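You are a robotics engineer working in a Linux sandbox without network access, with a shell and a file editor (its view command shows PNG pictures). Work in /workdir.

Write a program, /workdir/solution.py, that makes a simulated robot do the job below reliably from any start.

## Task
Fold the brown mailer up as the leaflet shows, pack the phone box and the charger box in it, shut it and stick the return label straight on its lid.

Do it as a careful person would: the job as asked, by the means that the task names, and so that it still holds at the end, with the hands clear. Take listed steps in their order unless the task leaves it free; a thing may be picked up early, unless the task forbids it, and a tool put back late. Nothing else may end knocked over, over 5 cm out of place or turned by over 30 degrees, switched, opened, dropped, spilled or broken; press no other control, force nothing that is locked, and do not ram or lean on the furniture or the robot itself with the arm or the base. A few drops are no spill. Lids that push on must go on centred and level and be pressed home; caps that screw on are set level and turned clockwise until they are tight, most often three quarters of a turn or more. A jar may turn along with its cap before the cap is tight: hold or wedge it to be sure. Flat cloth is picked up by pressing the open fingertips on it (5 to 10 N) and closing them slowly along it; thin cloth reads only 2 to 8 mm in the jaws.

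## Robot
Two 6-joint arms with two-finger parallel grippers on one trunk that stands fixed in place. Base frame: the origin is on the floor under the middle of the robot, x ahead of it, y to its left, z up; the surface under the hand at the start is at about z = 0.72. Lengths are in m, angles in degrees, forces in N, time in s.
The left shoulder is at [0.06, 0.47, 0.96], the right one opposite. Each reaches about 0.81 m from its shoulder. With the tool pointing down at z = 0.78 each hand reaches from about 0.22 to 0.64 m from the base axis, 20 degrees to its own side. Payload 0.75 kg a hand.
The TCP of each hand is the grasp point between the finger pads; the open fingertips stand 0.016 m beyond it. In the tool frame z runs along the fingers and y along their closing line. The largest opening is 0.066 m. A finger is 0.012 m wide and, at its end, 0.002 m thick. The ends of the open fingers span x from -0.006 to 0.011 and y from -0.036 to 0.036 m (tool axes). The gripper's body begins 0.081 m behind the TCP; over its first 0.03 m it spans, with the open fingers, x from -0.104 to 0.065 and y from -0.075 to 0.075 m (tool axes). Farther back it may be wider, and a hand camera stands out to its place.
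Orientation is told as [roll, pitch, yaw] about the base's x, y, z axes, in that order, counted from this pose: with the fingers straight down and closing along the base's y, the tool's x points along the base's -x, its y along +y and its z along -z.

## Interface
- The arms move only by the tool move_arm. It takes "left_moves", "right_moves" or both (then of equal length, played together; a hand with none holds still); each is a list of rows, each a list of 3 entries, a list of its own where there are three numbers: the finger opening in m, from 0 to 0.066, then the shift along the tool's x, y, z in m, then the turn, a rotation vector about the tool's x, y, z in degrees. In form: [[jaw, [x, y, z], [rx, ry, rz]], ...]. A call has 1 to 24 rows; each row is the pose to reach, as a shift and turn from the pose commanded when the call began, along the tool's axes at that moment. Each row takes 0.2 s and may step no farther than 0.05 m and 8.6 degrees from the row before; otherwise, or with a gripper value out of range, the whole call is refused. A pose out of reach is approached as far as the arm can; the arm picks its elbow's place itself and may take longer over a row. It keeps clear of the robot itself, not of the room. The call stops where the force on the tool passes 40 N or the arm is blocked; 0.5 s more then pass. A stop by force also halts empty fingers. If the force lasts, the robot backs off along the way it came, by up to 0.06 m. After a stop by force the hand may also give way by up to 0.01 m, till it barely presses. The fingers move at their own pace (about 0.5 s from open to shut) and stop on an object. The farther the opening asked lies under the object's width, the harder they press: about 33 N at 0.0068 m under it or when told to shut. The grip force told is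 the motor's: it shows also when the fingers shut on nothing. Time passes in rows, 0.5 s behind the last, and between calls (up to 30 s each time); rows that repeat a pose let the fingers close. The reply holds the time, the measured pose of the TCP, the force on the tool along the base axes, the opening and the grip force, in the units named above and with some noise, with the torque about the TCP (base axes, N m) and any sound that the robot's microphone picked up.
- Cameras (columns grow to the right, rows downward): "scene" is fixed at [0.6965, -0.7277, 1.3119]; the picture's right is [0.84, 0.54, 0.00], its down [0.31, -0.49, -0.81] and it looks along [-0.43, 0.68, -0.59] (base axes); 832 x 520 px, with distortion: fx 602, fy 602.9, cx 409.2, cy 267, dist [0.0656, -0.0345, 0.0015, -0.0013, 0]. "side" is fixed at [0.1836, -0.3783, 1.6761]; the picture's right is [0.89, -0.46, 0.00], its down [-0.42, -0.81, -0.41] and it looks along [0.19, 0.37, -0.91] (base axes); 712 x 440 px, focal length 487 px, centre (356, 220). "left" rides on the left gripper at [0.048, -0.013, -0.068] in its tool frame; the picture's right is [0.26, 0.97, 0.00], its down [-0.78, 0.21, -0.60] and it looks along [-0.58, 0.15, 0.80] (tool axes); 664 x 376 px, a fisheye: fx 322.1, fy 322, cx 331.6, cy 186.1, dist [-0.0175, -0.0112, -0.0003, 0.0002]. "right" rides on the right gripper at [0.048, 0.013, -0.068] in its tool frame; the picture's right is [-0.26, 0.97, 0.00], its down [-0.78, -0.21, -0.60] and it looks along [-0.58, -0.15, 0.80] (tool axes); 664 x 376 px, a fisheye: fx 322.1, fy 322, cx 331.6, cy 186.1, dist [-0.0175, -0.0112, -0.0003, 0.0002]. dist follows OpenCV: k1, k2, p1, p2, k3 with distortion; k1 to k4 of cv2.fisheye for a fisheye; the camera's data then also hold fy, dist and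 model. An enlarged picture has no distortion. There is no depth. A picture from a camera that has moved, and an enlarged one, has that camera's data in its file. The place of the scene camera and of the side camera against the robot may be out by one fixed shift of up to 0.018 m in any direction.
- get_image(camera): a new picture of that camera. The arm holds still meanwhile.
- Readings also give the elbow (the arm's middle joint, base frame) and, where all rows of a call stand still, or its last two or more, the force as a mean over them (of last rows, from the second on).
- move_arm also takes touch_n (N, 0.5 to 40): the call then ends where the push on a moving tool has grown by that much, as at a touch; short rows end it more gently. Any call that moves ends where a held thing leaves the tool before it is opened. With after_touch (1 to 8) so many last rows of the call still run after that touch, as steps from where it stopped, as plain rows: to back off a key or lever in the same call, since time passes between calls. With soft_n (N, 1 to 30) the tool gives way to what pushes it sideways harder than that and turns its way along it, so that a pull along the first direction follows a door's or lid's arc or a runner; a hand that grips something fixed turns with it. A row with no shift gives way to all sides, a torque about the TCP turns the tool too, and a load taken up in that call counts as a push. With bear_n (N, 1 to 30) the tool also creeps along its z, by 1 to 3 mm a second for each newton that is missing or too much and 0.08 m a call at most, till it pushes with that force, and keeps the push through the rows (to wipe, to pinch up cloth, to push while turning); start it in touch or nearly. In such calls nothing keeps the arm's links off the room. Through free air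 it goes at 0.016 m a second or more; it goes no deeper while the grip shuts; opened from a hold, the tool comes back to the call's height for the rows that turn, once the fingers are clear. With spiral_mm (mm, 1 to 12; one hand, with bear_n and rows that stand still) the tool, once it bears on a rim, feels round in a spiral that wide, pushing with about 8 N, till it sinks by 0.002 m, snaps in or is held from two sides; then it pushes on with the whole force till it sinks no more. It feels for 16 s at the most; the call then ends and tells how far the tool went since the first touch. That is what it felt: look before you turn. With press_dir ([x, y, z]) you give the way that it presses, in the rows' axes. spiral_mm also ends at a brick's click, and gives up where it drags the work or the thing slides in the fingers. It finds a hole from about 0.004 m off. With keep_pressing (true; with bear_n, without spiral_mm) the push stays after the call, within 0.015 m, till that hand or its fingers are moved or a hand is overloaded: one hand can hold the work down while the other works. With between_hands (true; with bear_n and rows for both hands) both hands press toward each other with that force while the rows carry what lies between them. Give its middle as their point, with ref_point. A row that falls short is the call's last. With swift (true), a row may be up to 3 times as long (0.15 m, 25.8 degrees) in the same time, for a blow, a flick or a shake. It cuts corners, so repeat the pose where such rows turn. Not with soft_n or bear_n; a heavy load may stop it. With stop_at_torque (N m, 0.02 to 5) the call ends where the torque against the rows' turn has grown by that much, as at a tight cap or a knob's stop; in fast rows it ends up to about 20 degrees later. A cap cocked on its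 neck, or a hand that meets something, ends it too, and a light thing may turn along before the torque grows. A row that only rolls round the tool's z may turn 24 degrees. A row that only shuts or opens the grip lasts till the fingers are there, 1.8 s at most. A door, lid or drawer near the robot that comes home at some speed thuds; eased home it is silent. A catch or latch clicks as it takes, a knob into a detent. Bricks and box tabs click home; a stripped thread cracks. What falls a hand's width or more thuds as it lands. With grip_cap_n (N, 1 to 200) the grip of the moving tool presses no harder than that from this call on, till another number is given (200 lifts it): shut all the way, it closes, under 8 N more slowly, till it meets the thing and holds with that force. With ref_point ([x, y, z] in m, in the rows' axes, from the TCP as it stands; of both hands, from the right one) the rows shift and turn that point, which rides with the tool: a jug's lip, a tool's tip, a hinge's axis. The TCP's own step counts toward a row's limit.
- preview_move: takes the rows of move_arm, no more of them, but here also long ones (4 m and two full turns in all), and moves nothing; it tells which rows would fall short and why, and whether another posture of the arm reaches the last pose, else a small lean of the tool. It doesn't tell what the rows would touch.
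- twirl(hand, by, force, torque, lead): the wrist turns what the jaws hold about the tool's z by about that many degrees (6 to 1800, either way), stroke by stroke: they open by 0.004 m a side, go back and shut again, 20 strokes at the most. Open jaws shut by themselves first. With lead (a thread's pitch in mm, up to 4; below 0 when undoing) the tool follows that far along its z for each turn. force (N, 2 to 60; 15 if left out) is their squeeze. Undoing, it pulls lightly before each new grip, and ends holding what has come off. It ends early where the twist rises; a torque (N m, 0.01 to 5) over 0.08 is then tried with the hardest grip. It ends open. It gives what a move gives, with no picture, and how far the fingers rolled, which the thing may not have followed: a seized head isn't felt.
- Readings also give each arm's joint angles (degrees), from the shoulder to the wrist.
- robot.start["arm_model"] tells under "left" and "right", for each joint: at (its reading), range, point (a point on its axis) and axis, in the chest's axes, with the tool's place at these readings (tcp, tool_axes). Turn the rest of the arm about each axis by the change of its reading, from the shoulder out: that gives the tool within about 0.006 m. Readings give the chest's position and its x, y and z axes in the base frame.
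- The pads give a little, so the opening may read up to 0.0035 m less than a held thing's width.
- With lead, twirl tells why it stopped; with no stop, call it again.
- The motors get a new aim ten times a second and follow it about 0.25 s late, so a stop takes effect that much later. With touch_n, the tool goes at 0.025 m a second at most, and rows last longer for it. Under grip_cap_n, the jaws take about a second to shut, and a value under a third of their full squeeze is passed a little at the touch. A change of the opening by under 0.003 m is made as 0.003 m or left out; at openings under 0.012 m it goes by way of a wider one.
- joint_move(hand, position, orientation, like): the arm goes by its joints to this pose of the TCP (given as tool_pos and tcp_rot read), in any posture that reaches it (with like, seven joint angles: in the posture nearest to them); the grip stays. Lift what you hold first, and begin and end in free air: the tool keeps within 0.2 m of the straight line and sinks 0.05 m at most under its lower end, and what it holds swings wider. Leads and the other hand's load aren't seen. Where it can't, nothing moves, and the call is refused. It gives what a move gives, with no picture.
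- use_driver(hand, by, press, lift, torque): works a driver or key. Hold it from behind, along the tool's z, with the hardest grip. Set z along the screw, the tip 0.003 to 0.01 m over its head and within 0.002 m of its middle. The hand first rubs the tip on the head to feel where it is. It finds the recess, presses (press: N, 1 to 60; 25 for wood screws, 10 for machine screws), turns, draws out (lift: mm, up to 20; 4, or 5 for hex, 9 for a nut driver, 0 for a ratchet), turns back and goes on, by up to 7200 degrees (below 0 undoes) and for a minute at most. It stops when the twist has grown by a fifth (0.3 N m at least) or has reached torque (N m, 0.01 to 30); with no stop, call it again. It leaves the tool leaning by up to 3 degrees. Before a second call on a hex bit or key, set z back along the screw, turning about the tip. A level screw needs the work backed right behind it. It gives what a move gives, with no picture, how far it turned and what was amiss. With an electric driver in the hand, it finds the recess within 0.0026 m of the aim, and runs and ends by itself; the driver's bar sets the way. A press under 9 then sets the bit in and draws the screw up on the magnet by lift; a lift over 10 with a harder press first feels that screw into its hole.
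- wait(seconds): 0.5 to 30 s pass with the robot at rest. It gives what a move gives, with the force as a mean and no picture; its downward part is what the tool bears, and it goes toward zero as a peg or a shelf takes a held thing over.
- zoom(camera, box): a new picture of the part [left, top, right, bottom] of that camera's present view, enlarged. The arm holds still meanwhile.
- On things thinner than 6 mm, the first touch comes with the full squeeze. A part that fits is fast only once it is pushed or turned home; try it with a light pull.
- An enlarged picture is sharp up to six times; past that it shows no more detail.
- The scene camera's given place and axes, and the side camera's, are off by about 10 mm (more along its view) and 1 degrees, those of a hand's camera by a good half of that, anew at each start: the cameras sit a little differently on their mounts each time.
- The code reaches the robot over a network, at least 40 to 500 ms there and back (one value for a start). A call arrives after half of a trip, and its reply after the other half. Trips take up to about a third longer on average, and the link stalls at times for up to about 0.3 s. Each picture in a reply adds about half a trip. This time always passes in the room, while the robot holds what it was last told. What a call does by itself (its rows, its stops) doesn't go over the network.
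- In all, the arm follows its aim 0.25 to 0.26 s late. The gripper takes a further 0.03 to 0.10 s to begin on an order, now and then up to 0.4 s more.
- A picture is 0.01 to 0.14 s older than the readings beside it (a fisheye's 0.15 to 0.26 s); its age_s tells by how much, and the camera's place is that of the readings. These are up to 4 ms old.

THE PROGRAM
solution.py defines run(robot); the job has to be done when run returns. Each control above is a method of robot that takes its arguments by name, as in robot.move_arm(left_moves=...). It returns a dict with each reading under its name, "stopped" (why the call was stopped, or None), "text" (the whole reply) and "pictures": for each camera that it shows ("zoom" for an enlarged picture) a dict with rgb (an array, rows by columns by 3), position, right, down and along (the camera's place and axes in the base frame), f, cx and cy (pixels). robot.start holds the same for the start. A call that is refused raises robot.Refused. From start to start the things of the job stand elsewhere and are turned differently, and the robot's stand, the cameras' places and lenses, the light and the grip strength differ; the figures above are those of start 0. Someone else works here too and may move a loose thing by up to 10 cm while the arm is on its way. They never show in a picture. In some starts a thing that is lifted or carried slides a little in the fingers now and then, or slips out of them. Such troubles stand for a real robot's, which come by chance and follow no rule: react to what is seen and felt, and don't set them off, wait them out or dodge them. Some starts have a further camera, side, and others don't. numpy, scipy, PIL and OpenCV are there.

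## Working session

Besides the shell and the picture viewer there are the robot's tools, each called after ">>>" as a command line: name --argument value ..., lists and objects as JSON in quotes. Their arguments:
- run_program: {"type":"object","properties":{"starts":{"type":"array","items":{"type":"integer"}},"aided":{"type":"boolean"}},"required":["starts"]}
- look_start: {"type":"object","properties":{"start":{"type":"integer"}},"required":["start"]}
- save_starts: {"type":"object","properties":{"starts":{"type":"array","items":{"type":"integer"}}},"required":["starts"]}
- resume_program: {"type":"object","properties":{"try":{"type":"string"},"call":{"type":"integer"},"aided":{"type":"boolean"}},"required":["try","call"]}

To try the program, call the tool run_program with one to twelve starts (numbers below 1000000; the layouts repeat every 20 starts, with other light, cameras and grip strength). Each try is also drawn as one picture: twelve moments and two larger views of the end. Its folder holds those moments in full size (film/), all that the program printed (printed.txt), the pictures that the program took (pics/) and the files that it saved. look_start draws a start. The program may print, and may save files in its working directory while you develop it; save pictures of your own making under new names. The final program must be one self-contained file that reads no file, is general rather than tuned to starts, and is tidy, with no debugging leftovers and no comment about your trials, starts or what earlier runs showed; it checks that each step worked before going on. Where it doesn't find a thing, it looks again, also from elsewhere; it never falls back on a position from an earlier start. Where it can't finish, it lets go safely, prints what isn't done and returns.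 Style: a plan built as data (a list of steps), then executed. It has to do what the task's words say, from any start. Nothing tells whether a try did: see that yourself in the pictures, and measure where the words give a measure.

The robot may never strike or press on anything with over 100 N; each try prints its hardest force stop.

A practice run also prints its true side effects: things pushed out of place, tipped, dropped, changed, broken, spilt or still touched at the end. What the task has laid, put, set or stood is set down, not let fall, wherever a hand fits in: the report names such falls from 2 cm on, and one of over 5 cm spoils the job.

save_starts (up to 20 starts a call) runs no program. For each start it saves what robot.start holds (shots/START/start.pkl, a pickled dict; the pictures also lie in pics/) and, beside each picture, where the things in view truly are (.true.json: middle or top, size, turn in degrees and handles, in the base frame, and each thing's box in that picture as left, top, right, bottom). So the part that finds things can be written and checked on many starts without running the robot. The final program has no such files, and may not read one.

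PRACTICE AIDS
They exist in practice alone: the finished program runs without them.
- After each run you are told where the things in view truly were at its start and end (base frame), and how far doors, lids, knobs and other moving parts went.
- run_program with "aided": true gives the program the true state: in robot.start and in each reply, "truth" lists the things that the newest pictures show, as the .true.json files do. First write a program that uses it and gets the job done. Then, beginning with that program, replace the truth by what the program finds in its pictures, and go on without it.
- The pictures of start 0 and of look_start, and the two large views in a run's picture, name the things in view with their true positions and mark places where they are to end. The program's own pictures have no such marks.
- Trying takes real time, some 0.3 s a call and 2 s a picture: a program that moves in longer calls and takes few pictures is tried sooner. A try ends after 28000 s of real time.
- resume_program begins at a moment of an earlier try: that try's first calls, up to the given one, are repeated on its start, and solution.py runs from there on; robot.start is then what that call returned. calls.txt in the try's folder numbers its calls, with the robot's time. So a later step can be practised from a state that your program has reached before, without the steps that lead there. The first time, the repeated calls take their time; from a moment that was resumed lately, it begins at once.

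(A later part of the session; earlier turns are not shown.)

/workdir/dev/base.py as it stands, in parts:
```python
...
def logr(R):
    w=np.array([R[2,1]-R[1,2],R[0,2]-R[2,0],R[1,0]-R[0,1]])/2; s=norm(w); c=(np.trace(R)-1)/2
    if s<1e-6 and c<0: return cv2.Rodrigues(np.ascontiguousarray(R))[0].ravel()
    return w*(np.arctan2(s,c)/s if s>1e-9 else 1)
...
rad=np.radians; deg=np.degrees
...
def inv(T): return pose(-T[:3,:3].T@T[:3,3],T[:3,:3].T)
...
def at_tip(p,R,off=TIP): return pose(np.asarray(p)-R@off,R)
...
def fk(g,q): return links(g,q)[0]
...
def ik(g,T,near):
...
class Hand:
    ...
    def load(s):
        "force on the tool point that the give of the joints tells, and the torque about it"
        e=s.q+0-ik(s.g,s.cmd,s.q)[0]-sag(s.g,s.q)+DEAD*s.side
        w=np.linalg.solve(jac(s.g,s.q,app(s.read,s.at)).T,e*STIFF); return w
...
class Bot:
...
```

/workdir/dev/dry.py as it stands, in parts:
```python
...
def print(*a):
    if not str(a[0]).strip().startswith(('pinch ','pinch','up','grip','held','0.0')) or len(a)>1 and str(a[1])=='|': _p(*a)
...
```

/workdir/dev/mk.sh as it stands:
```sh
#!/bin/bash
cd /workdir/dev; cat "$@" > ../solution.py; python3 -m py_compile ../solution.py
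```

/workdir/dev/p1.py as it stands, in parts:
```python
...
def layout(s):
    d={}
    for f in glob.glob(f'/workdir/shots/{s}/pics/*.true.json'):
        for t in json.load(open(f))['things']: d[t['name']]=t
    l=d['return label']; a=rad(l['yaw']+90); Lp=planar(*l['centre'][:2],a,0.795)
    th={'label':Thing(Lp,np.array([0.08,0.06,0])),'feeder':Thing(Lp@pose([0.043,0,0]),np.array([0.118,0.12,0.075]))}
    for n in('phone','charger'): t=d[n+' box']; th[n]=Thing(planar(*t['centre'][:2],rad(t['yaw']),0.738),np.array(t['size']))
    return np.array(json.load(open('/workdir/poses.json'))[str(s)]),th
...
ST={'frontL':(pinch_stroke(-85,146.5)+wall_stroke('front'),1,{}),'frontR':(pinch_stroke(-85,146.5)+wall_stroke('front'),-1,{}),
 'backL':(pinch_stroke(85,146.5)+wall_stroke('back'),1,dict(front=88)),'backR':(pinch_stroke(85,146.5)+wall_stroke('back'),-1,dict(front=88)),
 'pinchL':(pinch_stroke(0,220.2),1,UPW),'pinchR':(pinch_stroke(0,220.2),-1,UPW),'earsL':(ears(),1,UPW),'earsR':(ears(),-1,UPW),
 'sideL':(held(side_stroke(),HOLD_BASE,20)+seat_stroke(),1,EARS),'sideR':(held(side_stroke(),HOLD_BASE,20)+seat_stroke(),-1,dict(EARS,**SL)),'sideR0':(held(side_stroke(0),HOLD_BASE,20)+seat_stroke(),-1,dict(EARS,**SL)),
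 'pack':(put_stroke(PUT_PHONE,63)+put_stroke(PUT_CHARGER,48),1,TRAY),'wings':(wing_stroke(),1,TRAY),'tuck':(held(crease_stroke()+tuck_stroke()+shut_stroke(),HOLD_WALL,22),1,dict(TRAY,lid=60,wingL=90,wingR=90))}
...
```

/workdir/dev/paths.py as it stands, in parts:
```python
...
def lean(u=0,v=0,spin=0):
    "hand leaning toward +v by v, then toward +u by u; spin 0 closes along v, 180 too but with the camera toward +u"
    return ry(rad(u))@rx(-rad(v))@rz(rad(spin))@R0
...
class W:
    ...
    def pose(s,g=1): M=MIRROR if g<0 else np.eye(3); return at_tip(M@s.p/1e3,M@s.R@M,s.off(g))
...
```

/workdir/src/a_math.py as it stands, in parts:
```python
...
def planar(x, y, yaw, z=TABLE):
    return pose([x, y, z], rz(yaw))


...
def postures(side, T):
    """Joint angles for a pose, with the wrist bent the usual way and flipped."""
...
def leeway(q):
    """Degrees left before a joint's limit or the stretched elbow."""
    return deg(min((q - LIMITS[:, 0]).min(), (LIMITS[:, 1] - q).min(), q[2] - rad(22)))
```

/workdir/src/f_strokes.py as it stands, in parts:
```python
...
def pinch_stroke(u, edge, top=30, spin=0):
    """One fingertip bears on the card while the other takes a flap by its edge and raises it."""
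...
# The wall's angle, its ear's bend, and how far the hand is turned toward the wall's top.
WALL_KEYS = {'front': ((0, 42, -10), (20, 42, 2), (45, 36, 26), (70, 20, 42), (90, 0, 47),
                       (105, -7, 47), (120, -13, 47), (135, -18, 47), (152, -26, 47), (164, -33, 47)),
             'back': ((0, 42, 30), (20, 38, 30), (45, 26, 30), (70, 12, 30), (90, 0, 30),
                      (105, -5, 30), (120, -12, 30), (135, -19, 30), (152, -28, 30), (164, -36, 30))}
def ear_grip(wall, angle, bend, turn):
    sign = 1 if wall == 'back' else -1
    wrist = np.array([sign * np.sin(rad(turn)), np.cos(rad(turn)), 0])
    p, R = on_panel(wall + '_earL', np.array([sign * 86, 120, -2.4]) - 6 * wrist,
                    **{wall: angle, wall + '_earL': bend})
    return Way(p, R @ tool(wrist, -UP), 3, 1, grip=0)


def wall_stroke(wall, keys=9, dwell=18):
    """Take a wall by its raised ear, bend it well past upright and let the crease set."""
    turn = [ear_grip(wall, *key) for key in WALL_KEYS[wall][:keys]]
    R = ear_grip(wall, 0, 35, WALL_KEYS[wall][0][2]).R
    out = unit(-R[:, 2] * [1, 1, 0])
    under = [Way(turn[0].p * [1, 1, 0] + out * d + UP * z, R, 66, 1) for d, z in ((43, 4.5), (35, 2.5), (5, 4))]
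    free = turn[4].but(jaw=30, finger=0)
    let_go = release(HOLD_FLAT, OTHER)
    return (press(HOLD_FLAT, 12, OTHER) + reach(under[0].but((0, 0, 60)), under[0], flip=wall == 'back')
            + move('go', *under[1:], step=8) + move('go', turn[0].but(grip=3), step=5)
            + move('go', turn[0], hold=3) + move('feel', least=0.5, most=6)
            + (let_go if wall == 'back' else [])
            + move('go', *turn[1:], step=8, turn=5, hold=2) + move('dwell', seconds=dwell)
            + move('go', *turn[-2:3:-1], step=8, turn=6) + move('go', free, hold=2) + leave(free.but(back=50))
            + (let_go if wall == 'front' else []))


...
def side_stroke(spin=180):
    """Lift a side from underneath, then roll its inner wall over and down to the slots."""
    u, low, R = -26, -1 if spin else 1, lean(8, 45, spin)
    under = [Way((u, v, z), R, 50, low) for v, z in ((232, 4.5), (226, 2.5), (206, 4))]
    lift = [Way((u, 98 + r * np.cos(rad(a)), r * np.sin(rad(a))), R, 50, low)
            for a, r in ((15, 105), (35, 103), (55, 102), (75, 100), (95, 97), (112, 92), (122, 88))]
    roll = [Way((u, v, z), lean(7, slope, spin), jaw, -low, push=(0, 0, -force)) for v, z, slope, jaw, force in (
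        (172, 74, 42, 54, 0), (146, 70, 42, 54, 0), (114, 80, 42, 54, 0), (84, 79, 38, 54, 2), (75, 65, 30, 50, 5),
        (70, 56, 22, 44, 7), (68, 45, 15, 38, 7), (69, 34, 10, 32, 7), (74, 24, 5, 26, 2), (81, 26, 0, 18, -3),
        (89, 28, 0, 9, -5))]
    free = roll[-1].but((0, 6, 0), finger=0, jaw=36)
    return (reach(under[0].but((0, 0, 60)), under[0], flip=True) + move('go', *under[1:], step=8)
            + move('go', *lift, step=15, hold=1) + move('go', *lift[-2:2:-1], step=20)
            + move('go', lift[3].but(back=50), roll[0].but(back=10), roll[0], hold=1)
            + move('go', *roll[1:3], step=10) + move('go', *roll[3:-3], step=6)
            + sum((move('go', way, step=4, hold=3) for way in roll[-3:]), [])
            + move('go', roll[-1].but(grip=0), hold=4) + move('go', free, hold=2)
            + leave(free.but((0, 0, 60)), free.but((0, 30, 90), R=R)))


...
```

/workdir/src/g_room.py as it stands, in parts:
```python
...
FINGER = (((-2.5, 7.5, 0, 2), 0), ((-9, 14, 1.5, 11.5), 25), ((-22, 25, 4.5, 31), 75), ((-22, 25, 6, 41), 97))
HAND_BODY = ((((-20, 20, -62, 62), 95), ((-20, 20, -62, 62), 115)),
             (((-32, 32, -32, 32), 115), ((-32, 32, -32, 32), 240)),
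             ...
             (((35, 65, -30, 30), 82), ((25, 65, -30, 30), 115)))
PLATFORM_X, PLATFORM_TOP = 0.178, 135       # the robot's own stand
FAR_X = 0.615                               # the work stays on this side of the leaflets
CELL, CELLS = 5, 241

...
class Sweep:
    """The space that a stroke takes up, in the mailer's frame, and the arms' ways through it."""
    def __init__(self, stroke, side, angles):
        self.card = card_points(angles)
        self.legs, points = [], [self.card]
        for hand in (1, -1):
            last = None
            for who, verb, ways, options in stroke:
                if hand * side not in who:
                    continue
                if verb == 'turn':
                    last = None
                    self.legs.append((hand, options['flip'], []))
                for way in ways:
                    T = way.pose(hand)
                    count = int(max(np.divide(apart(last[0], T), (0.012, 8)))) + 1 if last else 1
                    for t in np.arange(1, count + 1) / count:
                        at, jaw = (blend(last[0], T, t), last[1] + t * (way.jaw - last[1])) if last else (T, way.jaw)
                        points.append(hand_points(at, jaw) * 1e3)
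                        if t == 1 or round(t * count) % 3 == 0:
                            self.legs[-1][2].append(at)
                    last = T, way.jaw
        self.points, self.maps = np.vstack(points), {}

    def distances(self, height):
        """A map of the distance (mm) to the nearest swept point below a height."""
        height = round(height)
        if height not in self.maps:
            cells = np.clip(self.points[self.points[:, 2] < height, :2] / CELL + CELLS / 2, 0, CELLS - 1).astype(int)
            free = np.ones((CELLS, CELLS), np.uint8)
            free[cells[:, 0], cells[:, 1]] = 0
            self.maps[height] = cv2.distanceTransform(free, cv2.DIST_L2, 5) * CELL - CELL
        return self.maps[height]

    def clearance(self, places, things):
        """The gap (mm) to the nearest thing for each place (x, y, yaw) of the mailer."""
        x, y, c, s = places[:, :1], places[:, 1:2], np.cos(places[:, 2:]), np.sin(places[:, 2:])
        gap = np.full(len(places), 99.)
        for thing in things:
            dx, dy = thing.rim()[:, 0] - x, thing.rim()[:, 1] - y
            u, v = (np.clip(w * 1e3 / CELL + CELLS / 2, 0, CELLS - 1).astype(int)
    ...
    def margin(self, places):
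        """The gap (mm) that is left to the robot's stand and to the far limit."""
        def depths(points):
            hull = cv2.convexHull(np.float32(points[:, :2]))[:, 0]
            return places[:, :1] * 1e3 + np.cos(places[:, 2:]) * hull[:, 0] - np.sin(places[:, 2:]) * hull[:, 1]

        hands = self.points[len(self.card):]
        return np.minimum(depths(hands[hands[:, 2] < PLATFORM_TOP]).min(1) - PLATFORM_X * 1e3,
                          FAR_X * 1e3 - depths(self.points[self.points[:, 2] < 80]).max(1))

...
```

```bash
cd /workdir/dev; sed -i 's/pinch_stroke(0,220.2)/pinch_stroke(-20,220.2,36,180)/g' p1.py; cat > p2.py <<'E'
exec(open('p1.py').read().split("if __name__")[0])
G=np.array([(x,y,rad(a)) for x in np.arange(0.28,0.47,0.01) for y in np.arange(-0.15,0.21,0.015) for a in range(-36,37,6)])
LAY=[layout(s) for s in range(20)]
def study(n,st,side,ang,lee=0):
    S=Sweep(st,side,ang); P=G[S.margin(G)>0]; cache={}
    def ok(i):
        if i not in cache: cache[i]=S.leeway(P[i])>lee
        return cache[i]
    out=[[],[]]
    for p0,th in LAY:
        for k,names in enumerate((('label','feeder'),th)):
            c=S.clearance(P,[th[m] for m in names]); best=next((c[i] for i in np.argsort(-c)[:400] if ok(i)),-9); out[k].append(best)
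    print(f'{n:7s}',' '.join(f'{c:3.0f}' for c in out[0])); print('  boxes',' '.join(f'{c:3.0f}' for c in out[1]),flush=True)
if __name__=='__main__':
    print(' '*7,' '.join(f'{s:3d}' for s in range(20)))
    for n in('frontL','frontR','backL','backR','pinchL','pinchR','earsL','earsR','sideL','sideR','wings','tuck'): study(n,*ST[n],lee=-3 if 'side' in n else 0)
    S=Sweep(*ST['sideL'])
    for hand,flip,poses in S.legs:
        if flip:
            q=postures(hand,planar(0.35,0.045,0)@poses[0])[flip]
            for T in poses[::4]: q=ik(hand,planar(0.35,0.045,0)@T,q); print(deg(q[3:]).round().astype(int),end='')
E
time python3 p2.py
```

```text
          0   1   2   3   4   5   6   7   8   9  10  11  12  13  14  15  16  17  18  19
frontL   99  99  99  99  99  99  93  99  99  99  99  99  99  99  99  99  99  99  99  99
  boxes  59  11  26  16  33  55   6  26  30  34  41  48  63  37  26  38  50  20  10  20
frontR   99  78  55  23  81  79  11  73  73  99  69  78  99  -5  -5  99  67  69  99  68
  boxes  28  -5   0   0  25  27   6  36  20  35   5  48  30  -5  -5  46  53   0   0   0
backL    99  99  99  99  99  99  99  99  99  99  99  99  99  99  99  99  99  99  99  99
  boxes   0  -5   0  16   0   6  10  35  36   6  30  20  11  23   5  37  53  -5   5  -5
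backR    66  17  -5  -5  -5   9  -5  -5  -5  23  -5  -5  42  -5  -5   2   0   5  46  -5
  boxes  27   2  -5  -5  -5   9  -5  -5  -5   2  -5  -5  28  -5  -5   2   0  -5   0  -5
pinchL   99  99  99  99  99  99  99  99  99  99  99  99  99  99  99  99  99  99  99  99
  boxes  96  95  99  99  99  99  99  99  99  99  99  99  99  85  80  99  99  90  44  99
pinchR   99  99  99  -9  99  99  53  99  99  99  99  99  99  -9  -9  99  99  99  99  99
  boxes  99  70  94  59  99  99  45  65  95  69  99  95  99  58  83  99  99  80  60  27
earsL    99  99  99  99  99  99  99  99  99  99  99  99  99  99  99  99  99  99  99  99
  boxes  52  30  30  70  60  66  77  99  80  73  99  95  66  38  20  99  99  36  15  30
earsR    99  99  90  35  92  99  10  49  83  99  95  47  99  67  84  82  81  99  99  99
  boxes  85  15  34  11  45  60  10  15  30  30  89  27  75  28  50  36  81  25  10  15
sideL    99  99  99  99  99  99  99  99  99  99  99  99  99  99  99  99  99  99  99  99
  boxes  61  37  45  88  52  59  66  95  99  90  99  85  70  53  65  99  99  35  24  40
sideR    99  99  99  97  99  99  70  99  99  99  99  99  99  99  99  99  99  99  99  99
  boxes  95  55  60  30  50  70  35  80  51  82  83  85  85  61  84  95  99  39  25  44
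wings    99  99  99  99  99  99  99  99  99  99  99  99  99  99  99  99  99  99  99  99
  boxes  99  99  99  99  96  99  90  99  99  99  99  99  99  99  99  99  99  99  93  99
tuck     99  99  99  99  99  99  99  99  99  99  99  99  99  99  99  99  99  99  99  99
  boxes  99  99  99  99  99  99  99  99  99  99  99  99  99  99  99  99  99  99  99  99
[-119  -54  -26][-102  -47  -57][-103  -46  -43][-106  -41  -21][-106  -41  -21][-113  -48  -28][-102  -42  -44][-142  -35   12][-173  -51   45][-174  -55   45][-113  -49  -26]
real	0m14.488s
user	0m14.574s
sys	0m0.088s
```

```bash
cd /workdir/dev; cat > e9.py <<'E'
def run(robot):
    b=Bot(robot); h=b.h['left']; first=True
    def ok(T,jaw):
        global last
        Ci=inv(h.cmd); rows=[[jaw,(Ci@X)[:3,3].tolist(),deg(logr((Ci@X)[:3,:3])).tolist()] for X in(pose([0.36,T[1,3],T[2,3]+0.02],T[:3,:3]),T)]
        last=robot.preview_move(left_moves=rows)['text']; return 'short' not in last
    for name,R,jaw,y,z in(('spin0',lean(0,0,0),0,0.15,0.73),('spin0 y0',lean(0,0,0),0,0.0,0.73),('spin0 hi',lean(0,0,0),0,0.15,0.78),('spin0 hi2',lean(0,0,0),0,0.15,0.80),('spin170',lean(0,0,200),0,0.15,0.73),('spin170hi',lean(0,0,200),0,0.15,0.75),('270 shut',lean(0,0,270),0,0.15,0.73),('270 open',lean(0,0,270),0.066,0.15,0.73),('270 hi',lean(0,0,270),0,0.15,0.80),('270 hi',lean(0,0,270),0,0.15,0.84),('270 hi',lean(0,0,270),0,0.15,0.86),('lean',lean(35,0,270),0,0.15,0.73),('lean',lean(35,0,270),0,0.15,0.80)):
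        lo,hi=0.1,0.36; txt=''
        for _ in range(8):
            m=(lo+hi)/2
            if ok(at_tip([m,y,z],R),jaw): hi=m
            else: lo=m; txt=last
        print(name,y,z,round(hi,4),txt[-230:].replace('\n',' ') if first or 'robot' not in txt else ''); first=False
E
./mk.sh base.py model.py paths.py e9.py
```

```text
(no output)
```

>>> run_program --starts '[0]'

```text
start 0: the program ran to its end; ended at 5 s after 104 calls; force stops 0; side effects: none; picture: runs/057_start0/film.png
truly, at the start (base frame, m): brown mailer middle [0.232, -0.017, 0.721], turned -86.0 degrees; phone box middle [0.59, 0.134, 0.729], turned -25.0 degrees; brown mailer inside top [0.236, -0.017, 0.723], turned -86.0 degrees; charger box middle [0.458, 0.197, 0.729], turned -1.0 degrees; return label middle [0.398, -0.395, 0.795], turned -94.0 degrees; brown mailer right back ear middle [0.324, -0.131, 0.721], turned to 0.0 degrees (shut 90.0, open 0.0); brown mailer right lid wing middle [0.41, -0.114, 0.721], turned to 0.0 degrees (shut 90.0, open 0.0); brown mailer left lid wing middle [0.396, 0.102, 0.721], turned to 0.0 degrees (shut 90.0, open 0.0); brown mailer left back ear middle [0.309, 0.108, 0.721], turned to 0.0 degrees (shut 90.0, open 0.0); brown mailer right wall top middle [0.242, -0.178, 0.721], turned to 0.0 degrees (shut 90.0, open 0.0); brown mailer right inner wall middle [0.244, -0.21, 0.721], turned to 0.0 degrees (shut 90.0, open 0.0); brown mailer right outer wall middle [0.24, -0.145, 0.721], turned to -0.0 degrees (shut 90.0, open 0.0); brown mailer lid middle [0.402, -0.006, 0.721], turned to -0.0 degrees (shut 90.0, open 0.0); brown mailer back wall middle [0.318, -0.011, 0.721], turned to -0.0 degrees (shut 90.0, open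 0.0); brown mailer left wall top middle [0.221, 0.144, 0.721], turned to 0.0 degrees (shut 90.0, open 0.0); brown mailer left outer wall middle [0.224, 0.111, 0.721], turned to -0.0 degrees (shut 90.0, open 0.0)
truly, at the end (base frame, m): brown mailer middle [0.232, -0.017, 0.721], turned -86.0 degrees; phone box middle [0.59, 0.134, 0.729], turned -25.0 degrees; brown mailer inside top [0.236, -0.017, 0.723], turned -86.0 degrees; charger box middle [0.458, 0.197, 0.729], turned -1.0 degrees; return label middle [0.398, -0.395, 0.795], turned -94.0 degrees; brown mailer right back ear middle [0.324, -0.131, 0.721], turned to 0.0 degrees (shut 90.0, open 0.0); brown mailer right lid wing middle [0.41, -0.114, 0.721], turned to 0.0 degrees (shut 90.0, open 0.0); brown mailer left lid wing middle [0.396, 0.102, 0.721], turned to 0.0 degrees (shut 90.0, open 0.0); brown mailer left back ear middle [0.309, 0.108, 0.721], turned to 0.0 degrees (shut 90.0, open 0.0); brown mailer right wall top middle [0.242, -0.178, 0.721], turned to 0.0 degrees (shut 90.0, open 0.0); brown mailer right inner wall middle [0.244, -0.21, 0.721], turned to 0.0 degrees (shut 90.0, open 0.0); brown mailer right outer wall middle [0.24, -0.145, 0.721], turned to -0.0 degrees (shut 90.0, open 0.0); brown mailer lid middle [0.402, -0.006, 0.721], turned to -0.0 degrees (shut 90.0, open 0.0); brown mailer back wall middle [0.318, -0.011, 0.721], turned to -0.0 degrees (shut 90.0, open 0.0); brown mailer left wall top middle [0.221, 0.144, 0.721], turned to 0.0 degrees (shut 90.0, open 0.0); brown mailer left outer wall middle [0.224, 0.111, 0.721], turned to -0.0 degrees (shut 90.0, open 0.0)
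truly, parts that move: brown mailer right back ear turns from 90 (shut) to 0 (open) degrees: 0 at the start, 0 to 0 on the way, 0 at the end; brown mailer right lid wing turns from 90 (shut) to 0 (open) degrees: 0 at the start, 0 to 0 on the way, 0 at the end; brown mailer left lid wing turns from 90 (shut) to 0 (open) degrees: 0 at the start, 0 to 0 on the way, 0 at the end; brown mailer left back ear turns from 90 (shut) to 0 (open) degrees: 0 at the start, 0 to 0 on the way, 0 at the end; brown mailer right wall top turns from 90 (shut) to 0 (open) degrees: 0 at the start, 0 to 0 on the way, 0 at the end; brown mailer right inner wall turns from 90 (shut) to 0 (open) degrees: 0 at the start, 0 to 0 on the way, 0 at the end; brown mailer right outer wall turns from 90 (shut) to 0 (open) degrees: -0 at the start, -0 to -0 on the way, -0 at the end; brown mailer lid turns from 90 (shut) to 0 (open) degrees: -0 at the start, -0 to -0 on the way, -0 at the end
spin0 0.15 0.73 0.2381 uld fall short: row 2 (row 2: the arm would meet the robot's body; short by 0.004 m and 0.0 degrees; no clear posture reaches the last pose from here; it does with the tool turned by [-11.0, 11.0, 0.0] degrees about the base axes)
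spin0 y0 0.0 0.73 0.2381 
spin0 hi 0.15 0.78 0.1965 
spin0 hi2 0.15 0.8 0.1884 
spin170 0.15 0.73 0.2229 
spin170hi 0.15 0.75 0.2229 
270 shut 0.15 0.73 0.2523 
270 open 0.15 0.73 0.2523 
270 hi 0.15 0.8 0.2259 
270 hi 0.15 0.84 0.101 
270 hi 0.15 0.86 0.101 
lean 0.15 0.73 0.1985 
lean 0.15 0.8 0.2056
```

```bash
cd /workdir/src; python3 - <<'E'
s=open('g_room.py').read()
s=s.replace("PLATFORM_X, PLATFORM_TOP = 0.178, 135 ","PLATFORM_X, PLATFORM_TOP = 0.178, 117 ").replace("((((-20, 20, -62, 62), 95), ((-20, 20, -62, 62), 115)),","((((-20, 20, -74, 74), 97), ((-20, 20, -74, 74), 115)),")
open('g_room.py','w').write(s)
s=open('f_strokes.py').read()
s=s.replace("u, low, R = -26,","u, low, R = -28,").replace("lean(7, slope, spin)","lean(9, slope, spin)").replace("(81, 26, 0, 18, -3)","(81, 26, 3, 18, -3)").replace("(89, 28, 0, 9, -5)","(89, 28, 2, 9, -5)")
open('f_strokes.py','w').write(s)
E
cd ../dev; cat > p3.py <<'E'
exec(open('p1.py').read().split("if __name__")[0])
def why(S,place):
    box=planar(*place); best=(99,)
    for k,(hand,flip,poses) in enumerate(S.legs):
        q=postures(hand,box@poses[0])[flip]
        for i,T in enumerate(poses):
            q=ik(hand,box@T,q); m=deg(np.r_[np.minimum(q-LIMITS[:,0],LIMITS[:,1]-q),q[2]-rad(22),abs(q[4])-rad(6)]); j=m.argmin()
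            if m[j]<best[0]: best=(m[j],'123456es'[j]+'lr'[hand<0]+f'{k}.{i*10//len(poses)}')
    return f'{best[0]:4.0f} {best[1]}'
def show(n,S,xs,ys,yaws):
    print(n,ys)
    for a in yaws:
        P=np.array([(x,0,rad(a)) for x in np.arange(0.26,0.48,0.005)]); ok=P[S.margin(P)>0,0]
        x=np.clip(xs,ok.min(),ok.max()) if len(ok) else xs
        print(f' {a:3d} x',f'{ok.min():.3f}-{ok.max():.3f}' if len(ok) else '    none   ',*[why(S,(x,y,rad(a))) for y in ys])
if __name__=='__main__':
  for n in sys.argv[1:]: show(n,Sweep(*ST[n]),0.33,(-0.09,-0.045,0,0.045,0.09,0.135),(-30,-20,-10,0,10,20))
E
python3 p3.py frontL backL earsL sideL wings tuck
```

```text
frontL (-0.09, -0.045, 0, 0.045, 0.09, 0.135)
 -30 x 0.295-0.340   -8 2l1.6   -2 6r2.0  -17 6r2.4   -8 6r2.4   -3 6r2.2   -0 6r2.2
 -20 x 0.310-0.330    6 2l1.6    8 sr2.4   11 sr2.4   16 sr2.4    9 6r2.0    3 6r2.0
 -10 x 0.320-0.330    6 2l0.6   15 sr2.4   17 sr2.4   21 sr2.4   17 2r2.4    9 2r2.4
   0 x 0.330-0.335    1 2l0.6   13 2l0.6   21 2l0.6   20 2r2.4   14 2r2.4    5 2r2.4
  10 x     none      -6 2l0.6   10 2l0.6   18 2l0.6   17 2r2.4   10 2r2.4   -1 2r2.4
  20 x     none     -12 2l0.6    1 4l1.8    5 4l1.8   10 4l1.8    5 2r2.4  -13 2r2.4
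backL (-0.09, -0.045, 0, 0.045, 0.09, 0.135)
 -30 x 0.265-0.265 -149 6r2.4  -18 2l1.2  -18 2l1.2  -18 2l1.2   -8 2l1.2   -6 5l1.1
 -20 x 0.260-0.275  -18 2l1.2  -18 2l1.2   -8 2l1.2   -1 2l1.2  -15 6r2.4  -10 6r2.4
 -10 x 0.260-0.300  -18 2l1.2  -12 2l0.6    2 2l1.2    6 2l1.2    8 2l1.2   10 5l1.1
   0 x 0.290-0.330  -12 2l0.6  -12 2l0.6    1 2l0.6   11 2l1.2   12 2l1.2    5 2r2.4
  10 x 0.320-0.330  -12 2l0.6  -12 2l0.6    6 2l0.6   14 2l0.6   10 2r2.4   -1 2r2.4
  20 x     none     -12 2l0.6   -3 2l0.6    9 2l0.6   13 2r2.4    5 2r2.4  -13 2r2.4
earsL (-0.09, -0.045, 0, 0.045, 0.09, 0.135)
 -30 x 0.320-0.350  -13 2l0.2   -1 2l0.2    5 2l0.2    8 2l0.2   11 2l0.2    9 2r2.4
 -20 x 0.325-0.375    2 sr2.4    7 sr2.4   12 sr2.4   17 2l0.2   18 2l0.2   10 2r2.4
 -10 x 0.320-0.410    5 sr2.4    8 sr2.4   13 sr2.4   19 sr2.4   19 2r2.4   11 2r2.4
   0 x 0.335-0.450   11 sr2.4   13 sr2.4   17 sr2.4   22 sr2.4   18 2r2.4   10 2r2.4
  10 x 0.370-0.475    4 6r2.0   11 6r2.0   18 6r2.0   20 2r2.4   13 2r2.4    4 2r2.4
  20 x 0.405-0.475   -4 6r2.0    2 6r2.0    8 6r2.0   14 2r2.4    6 2r2.4  -12 2r2.4
sideL (-0.09, -0.045, 0, 0.045, 0.09, 0.135)
 -30 x 0.320-0.415    1 4l0.8    0 4l0.8    0 4l0.8   -0 4l0.8   -1 4l0.8   -1 4l0.8
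 -20 x 0.325-0.460    2 sr2.4    2 4l0.8    2 4l0.8    2 4l0.8    1 4l0.8    1 4l0.8
 -10 x 0.320-0.475    3 4l0.8    3 4l0.8    3 4l0.8    3 4l0.8    3 4l0.8    2 4l0.8
   0 x 0.315-0.475    4 4l0.8    4 4l0.8    5 4l0.8    5 4l0.8    5 4l0.8    4 4l0.8
  10 x 0.360-0.475    4 6r2.0    5 4l0.8    5 4l0.8    5 4l0.8    5 4l0.8    5 2r2.4
  20 x 0.410-0.475   -4 6r2.0    2 6r2.0    5 4l0.8    6 4l0.8    5 2r2.4  -12 2r2.4
wings (-0.09, -0.045, 0, 0.045, 0.09, 0.135)
 -30 x 0.355-0.475  -11 el0.0  -11 el0.0   -3 sl0.4   -1 sl0.4    4 2r1.7  -11 er1.5
 -20 x 0.350-0.475  -11 el0.0    9 sl0.4    5 sl0.4    2 sl0.4   -2 sl0.4   -2 sl0.4
 -10 x 0.335-0.475   13 sl0.5    9 sl0.5    5 sl0.5    4 sl0.5    5 sl0.5    3 er1.4
   0 x 0.320-0.475   20 sl0.5   16 sl0.5   12 sl0.5    8 sl0.5    5 sl0.5  -11 er1.4
  10 x 0.335-0.475   20 sl0.5   17 sl0.5   14 sl0.5   13 sl0.5   13 sl0.5  -11 er1.0
  20 x 0.350-0.475   11 sr1.9   16 sr1.9   17 sl0.7   11 er1.0  -11 er1.0  -11 er1.0
tuck (-0.09, -0.045, 0, 0.045, 0.09, 0.135)
 -30 x 0.335-0.370  -11 el1.2  -83 6r3.7   -5 sr3.2  -19 6r3.4   -3 5l0.9   -6 5l0.9
 -20 x 0.310-0.420   -2 el1.2    6 sr3.6    3 sr3.2    0 sr3.4   -0 sr3.4    2 5l0.9
 -10 x 0.290-0.475    8 el1.2   14 sr3.5   12 sr3.4    9 sr3.4    9 sr3.4    8 5l0.9
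   0 x 0.320-0.475   11 2l1.2   18 5l0.1   15 5l0.1   13 5l0.2   12 sl1.5    8 sl1.5
  10 x 0.355-0.475    4 el1.2   16 5l0.0   12 5l0.1    9 5l0.1    8 5l0.2    9 5l0.2
  20 x 0.410-0.475  -11 el1.2   13 2l1.2   13 5l0.0   10 5l0.1    7 5l0.1    7 5l0.2
```

```bash
cd /workdir/src; python3 - <<'E'
s=open('f_strokes.py').read()
s=s.replace("((0, 42, -10), (20, 42, 2)","((0, 46, -10), (20, 44, 2)").replace("((0, 42, 30), (20, 38, 30)","((0, 46, 30), (20, 39, 30)").replace("    R = ear_grip(wall, 0, 35, WALL_KEYS[wall][0][2]).R\n","    R = turn[0].R\n")
open('f_strokes.py','w').write(s)
s=open('g_room.py').read()
s=s.replace("""        if height not in self.maps:
            cells = np.clip(self.points[self.points[:, 2] < height, :2] / CELL + CELLS / 2, 0, CELLS - 1).astype(int)
            free = np.ones((CELLS, CELLS), np.uint8)
            free[cells[:, 0], cells[:, 1]] = 0
            self.maps[height] = cv2.distanceTransform(free, cv2.DIST_L2, 5) * CELL - CELL
""","""        if height not in self.maps:
            maps = []
            for points in (self.card, self.points):
                cells = np.clip(points[points[:, 2] < height, :2] / CELL + CELLS / 2, 0, CELLS - 1).astype(int)
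                taken = np.zeros((CELLS, CELLS), np.uint8)
                taken[cells[:, 0], cells[:, 1]] = 1
                taken = cv2.morphologyEx(taken, cv2.MORPH_CLOSE, np.ones((3, 3), np.uint8))
                for outline in cv2.findContours(taken, cv2.RETR_EXTERNAL, cv2.CHAIN_APPROX_SIMPLE)[0]:
                    cv2.fillPoly(taken, [outline], 1)
                outside, inside = (cv2.distanceTransform(m, cv2.DIST_L2, 5) for m in (1 - taken, taken))
                maps.append((outside - inside - 0.5) * CELL)
            self.maps[height] = np.minimum(maps[0] + CARD_ALLOWANCE, maps[1])
""").replace("self.legs, points = [], [self.card]","self.legs, points = [], []").replace("""        hands = self.points[len(self.card):]
        return np.minimum(depths(hands[hands[:, 2] < PLATFORM_TOP]).min(1) - PLATFORM_X * 1e3,
                          FAR_X * 1e3 - depths(self.points[self.points[:, 2] < 80]).max(1))""","""        everything = np.r_[self.card, self.points]
        return np.minimum(depths(self.points[self.points[:, 2] < PLATFORM_TOP]).min(1) - PLATFORM_X * 1e3,
                          FAR_X * 1e3 - depths(everything[everything[:, 2] < 80]).max(1))""").replace("CELL, CELLS = 5, 241","CARD_ALLOWANCE = 10                         # the card may come this much nearer to a thing than a hand\nCELL, CELLS = 5, 241")
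open('g_room.py','w').write(s)
E
cd ../dev; sed -i 's/lee=-3 if .side. in n else 0/lee=1/; s/\[:400\]/[:1500]/; /S=Sweep(\*ST\[.sideL.\])/,$d; s/,.pinchL.,.pinchR.,/,"pinchL",/; s/,.wings.,.tuck.//' p2.py; time python3 p2.py
```

```text
          0   1   2   3   4   5   6   7   8   9  10  11  12  13  14  15  16  17  18  19
frontL   99  99  99  99  99  99  99  99  99  99  99  99  99  99  99  99  99  99  99  99
  boxes  66  36  34  28  40  58  18  48  42  48  54  58  70  52  38  45  53  36  29  34
frontR   99  80  57  29  83  81  15  78  75  99  71  83  99 -13 -18  99  78  71  99  70
  boxes  32   2   4   2  33  32  12  46  29  48  15  60  41 -13 -22  51  62   2  12   2
backL    99  99  99  99  99  99  99  99  99  99  99  99  99  99  99  99  99  99  99  99
  boxes   2  -8  13  15  -2  18  18  40  30   8  55  33  26  37  18  32  57  -8 -12  -8
backR    58   8 -18 -48   2   8 -42 -22   2  28  -8 -22  33 -70 -58  24 -23 -10  38  -8
  boxes  36   8 -18 -48   2   8 -42 -22   2  12  -8 -22  33 -70 -58  24 -23 -10   8  -8
pinchL   99  99  99  99  99  99  99  99  99  99  99  99  99  99  99  99  99  99  99  99
  boxes  99  99  99  99  99  99  99  99  99  99  99  99  99  88  92  99  99  96  49  99
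earsL    99  99  99  99  99  99  99  99  99  99  99  99  99  99  99  99  99  99  99  99
  boxes  51  32  36  88  68  78  96  99  90  75  99  99  68  51  28  99  99  45  12  32
earsR    99  99  92  38  94  99  12  51  85  99  97  49  99  69  86  84  77  99  99  99
  boxes  92  38  42  18  58  62  12  18  32  39  91  26  88  40  52  42  77  32  28  28
sideL    99  99  99  99  99  99  99  99  99  99  99  99  99  99  99  99  99  99  99  99
  boxes  73  42  43  82  62  61  62  98  71  96  99  99  71  65  64  98  99  28  18  46
sideR    99  90  55  32  78  77  42  88  73  99  69  99  99  -8  48  99  99  74  99  71
  boxes  82  37  42  32  58  67  42  82  59  88  69  92  73  -8  48  99  99  33  33  39
real	0m14.136s
user	0m13.856s
sys	0m0.185s
```

```bash
cd /workdir/dev; cat > p4.py <<'E'
exec(open('p2.py').read().split("if __name__")[0])
K=WALL_KEYS['back']
out=[]
for beta,bend in((30,46),(10,46),(-5,46),(10,54)):
    WALL_KEYS['back']=((0,bend,beta),(20,bend-7,(2*beta+30)/3),(45,26,(beta+60)/3))+K[3:]
    S=Sweep(pinch_stroke(80,146.5)+wall_stroke('back'),1,dict(front=88)); P=G[S.margin(G)>0]; P=P[[S.leeway(p)>1 for p in P]]; print(beta,bend,len(P),P.min(0),P.max(0))
    for s in(0,1,2,4,9,17,18,19):
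        th=LAY[s][1]; c=S.clearance(P,th.values()); i=c.argmax(); print('  ',s,c[i].round(),P[i,:2].round(3),deg(P[i,2]).round(),{n:int(S.clearance(P[i:i+1],[t])[0]) for n,t in th.items()},'no charger',S.clearance(P,[t for n,t in th.items() if n!='charger']).max().round())
    out.append(np.uint8(np.clip(S.distances(27)*4+100,0,255))[::-1,::-1][40:170,50:180])
cv2.imwrite('/workdir/pics/t.png',cv2.resize(np.hstack(out),None,fx=3,fy=3))
E
python3 p4.py
```

```text
Traceback (most recent call last):
  File "/workdir/dev/p4.py", line 1, in <module>
    exec(open('p2.py').read().split("if __name__")[0])
    ~~~~^^^^^^^^^^^^^^^^^^^^^^^^^^^^^^^^^^^^^^^^^^^^^^
  File "<string>", line 1
    exec(open('p1.py').read().split("
                                    ^
SyntaxError: unterminated string literal (detected at line 1)
```

```bash
cd /workdir/dev; sed -i '1s/.*/exec(open("p2.py").read().split("\\nif __name__")[0])/' p4.py; python3 p4.py
```

```text
30 46 167 [ 0.28       -0.015      -0.31415927] [0.33       0.18       0.20943951]
   0 2.0 [0.28 0.09] -6.0 {'label': 99, 'feeder': 99, 'phone': 2, 'charger': 2} no charger 51.0
   1 -8.0 [0.28  0.045] -18.0 {'label': 99, 'feeder': 99, 'phone': -7, 'charger': -7} no charger 36.0
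   2 13.0 [ 0.28  -0.015] -6.0 {'label': 69, 'feeder': 47, 'phone': 13, 'charger': 24} no charger 13.0
   4 -2.0 [0.28 0.12] -6.0 {'label': 99, 'feeder': 99, 'phone': -2, 'charger': 2} no charger -2.0
   9 8.0 [ 0.28  -0.015] -6.0 {'label': 98, 'feeder': 73, 'phone': 24, 'charger': 8} no charger 29.0
   17 -8.0 [0.33 0.03] 12.0 {'label': 99, 'feeder': 76, 'phone': -7, 'charger': -7} no charger 2.0
   18 -12.0 [ 0.29 -0.  ] 0.0 {'label': 99, 'feeder': 99, 'phone': -9, 'charger': -12} no charger -10.0
   19 -8.0 [ 0.28 -0.  ] -6.0 {'label': 89, 'feeder': 97, 'phone': -7, 'charger': -7} no charger 4.0
10 46 378 [ 0.28       -0.03       -0.62831853] [0.33       0.195      0.20943951]
   0 15.0 [ 0.29 -0.03] 0.0 {'label': 99, 'feeder': 99, 'phone': 53, 'charger': 15} no charger 68.0
   1 2.0 [0.28  0.045] -30.0 {'label': 99, 'feeder': 99, 'phone': 17, 'charger': 2} no charger 62.0
   2 33.0 [ 0.29 -0.03] 0.0 {'label': 51, 'feeder': 53, 'phone': 45, 'charger': 33} no charger 46.0
   4 18.0 [ 0.29 -0.03] 0.0 {'label': 79, 'feeder': 57, 'phone': 18, 'charger': 96} no charger 18.0
   9 33.0 [ 0.29 -0.  ] -18.0 {'label': 79, 'feeder': 72, 'phone': 33, 'charger': 37} no charger 59.0
   17 2.0 [ 0.29 -0.03] 0.0 {'label': 76, 'feeder': 45, 'phone': 18, 'charger': 2} no charger 18.0
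   18 -8.0 [ 0.29  -0.015] -12.0 {'label': 99, 'feeder': 99, 'phone': -7, 'charger': -7} no charger 12.0
   19 12.0 [ 0.29 -0.  ] -18.0 {'label': 87, 'feeder': 62, 'phone': 11, 'charger': 14} no charger 40.0
-5 46 433 [ 0.28       -0.03       -0.62831853] [0.35       0.195      0.20943951]
   0 36.0 [ 0.29 -0.  ] 0.0 {'label': 99, 'feeder': 99, 'phone': 36, 'charger': 37} no charger 72.0
   1 2.0 [0.28  0.045] -30.0 {'label': 99, 'feeder': 99, 'phone': 24, 'charger': 2} no charger 68.0
   2 26.0 [ 0.29 -0.03] 0.0 {'label': 51, 'feeder': 53, 'phone': 45, 'charger': 25} no charger 46.0
   4 22.0 [0.29  0.015] 0.0 {'label': 99, 'feeder': 99, 'phone': 22, 'charger': 67} no charger 22.0
   9 32.0 [ 0.29 -0.  ] -18.0 {'label': 79, 'feeder': 72, 'phone': 32, 'charger': 37} no charger 59.0
   17 2.0 [ 0.29 -0.03] 0.0 {'label': 76, 'feeder': 45, 'phone': 34, 'charger': 2} no charger 38.0
   18 -2.0 [ 0.3 -0. ] -12.0 {'label': 99, 'feeder': 99, 'phone': 2, 'charger': -2} no charger 12.0
   19 12.0 [ 0.29 -0.  ] -18.0 {'label': 87, 'feeder': 62, 'phone': 11, 'charger': 14} no charger 40.0
10 54 380 [ 2.80000000e-01 -1.38777878e-16 -6.28318531e-01] [0.33       0.195      0.20943951]
   0 18.0 [ 0.29 -0.  ] 0.0 {'label': 99, 'feeder': 99, 'phone': 36, 'charger': 17} no charger 67.0
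   1 2.0 [0.28  0.045] -30.0 {'label': 99, 'feeder': 99, 'phone': 24, 'charger': 2} no charger 55.0
   2 12.0 [ 0.28 -0.  ] -12.0 {'label': 62, 'feeder': 43, 'phone': 39, 'charger': 12} no charger 40.0
   4 15.0 [ 0.29 -0.  ] 0.0 {'label': 94, 'feeder': 87, 'phone': 15, 'charger': 80} no charger 15.0
   9 33.0 [ 0.29 -0.  ] -18.0 {'label': 79, 'feeder': 72, 'phone': 33, 'charger': 37} no charger 54.0
   17 -8.0 [0.28  0.075] -12.0 {'label': 99, 'feeder': 99, 'phone': 2, 'charger': -7} no charger 18.0
   18 -8.0 [ 0.29 -0.  ] -12.0 {'label': 99, 'feeder': 99, 'phone': 2, 'charger': -7} no charger 12.0
   19 12.0 [ 0.29 -0.  ] -18.0 {'label': 87, 'feeder': 62, 'phone': 11, 'charger': 14} no charger 33.0
```

```bash
cd /workdir/dev; cat > p4.py <<'E'
exec(open("p2.py").read().split("\nif __name__")[0])
G=np.array([(x,y,rad(a)) for x in np.arange(0.25,0.36,0.005) for y in np.arange(-0.17,0.18,0.01) for a in range(-36,37,4)])
K=WALL_KEYS['back']
for side in(1,-1):
  for beta,bend in((30,46),(10,46),(-8,46)):
   for fr in(88,):
    WALL_KEYS['back']=((0,bend,beta),(20,bend-7,(2*beta+30)/3),(45,26,(beta+60)/3))+K[3:]
    S=Sweep(pinch_stroke(80,146.5)+wall_stroke('back'),side,dict(front=fr)); P=G[S.margin(G)>0]; P=P[[S.leeway(p)>2 for p in P]]
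    print(side,f'{beta:3d}',fr,' '.join(f'{S.clearance(P,th.values()).max():3.0f}' for _,th in LAY),len(P),flush=True)
E
time python3 p4.py
```

```text
1  30 88  12   2  26  18   4  38  18  43  37   8  74  48  41  50  40  38  62  -8  -8   2 933
1  10 88  29   2  37  40  33  62  18  43  45  38  74  59  62  56  37  55  62  13  -8  15 1863
1  -8 88  42   2  33  39  32  58  18  43  45  38  74  59  55  52  43  52  61  13  -2  14 2033
-1  30 88  36  12 -12 -38  12   8 -33  -8  12  28   2   2  36 -63 -52  39  -8   2   2   2 933
-1  10 88  36  18  -8 -22  18  19 -12  12  18  28  15  18  40 -48 -13  56   2  12   2   2 1863
-1  -8 88  36  18   2 -10  18  19   2  22  18  40  18  32  40 -29   0  59  51  12   2   8 2033
real	2m1.449s
user	2m1.420s
sys	0m0.116s
```

```bash
cd /workdir; grep -h "  ! " runs/0[345]*/printed.txt | cut -c1-330 | sed 's/[0-9]\+\.[0-9]*/N/g' | sort | uniq -c | sort -rn | head -12; cd dev; python3 - <<'E'
import pickle,glob
exec(open('base.py').read())
for f in sorted(glob.glob('/workdir/runs/0[45]*/mlog.pkl')):
    M=pickle.load(open(f,'rb'))
    for i,m in enumerate(M):
        if m['stopped']:
            nx=[x for x in M[i+1:] if x['n']==m['n']]; pv=[x for x in M[:i] if x['n']==m['n']]
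            e=lambda x:(ik(SIDE[x['n']],x['cmd'],x['q'])[0]-x['q'])
            print(f[14:17],m['stopped'],len(m['path']),round(m['t']-M[i-1]['t'],1),[((x['read'][:3,3]-fk(SIDE[x['n']],x['path'][-1])[:3,3])*1e3).round(0).tolist() for x in nx[1:7:2]])
E
```

```text
      2   ! N ['stopped in row 4 (right hand): the held thing left the tool; the commanded pose is now the measured one']
      2   ! N ["left hand out of reach, approached as far as the arm can: row 1 (row 1: the arm would meet the robot's body; short by N m and N degrees)"]
      1   ! N ['stopped in row 7 (right hand): the arm was blocked (hand on something outside); the commanded pose is now the measured one']
      1   ! N ['stopped in row 7 (left hand): the held thing left the tool; the commanded pose is now the measured one']
      1   ! N ['stopped in row 5 (right hand): the force on the tool passed its limit at 40 N (the readings are from after the stop); the commanded pose is now the measured one']
      1   ! N ['stopped in row 2 (right hand): the force on the tool passed its limit at 40 N (the readings are from after the stop); the commanded pose is now the measured one']
      1   ! N ['stopped in row 2 (left hand): the held thing left the tool; the commanded pose is now the measured one']
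      1   ! N ['heard: click, click']
      1   ! N ["left hand out of reach, approached as far as the arm can: row 6 (row 6: the arm would meet the robot's body; short by N m and N degrees)"]
      1   ! N ["left hand out of reach, approached as far as the arm can: row 2 (row 2: the arm would meet the robot's body; short by N m and N degrees)"]
040 stopped in row 4 (right hand): the held thing left the tool; the commanded pose is now the measured one 4 1.5 []
042 stopped in row 2 (left hand): the held thing left the tool; the commanded pose is now the measured one 2 2.8 [[2.0, -3.0, 9.0]]
044 stopped in row 5 (right hand): the force on the tool passed its limit at 40 N (the readings are from after the stop); the commanded pose is now the measured one 16 1.8 []
047 stopped in row 4 (right hand): the held thing left the tool; the commanded pose is now the measured one 4 3.1 [[2.0, 1.0, 4.0], [0.0, 1.0, 8.0], [8.0, -4.0, 3.0]]
048 stopped in row 7 (left hand): the held thing left the tool; the commanded pose is now the measured one 9 2.8 [[5.0, -1.0, 10.0], [1.0, -0.0, -0.0], [1.0, -0.0, -1.0]]
```

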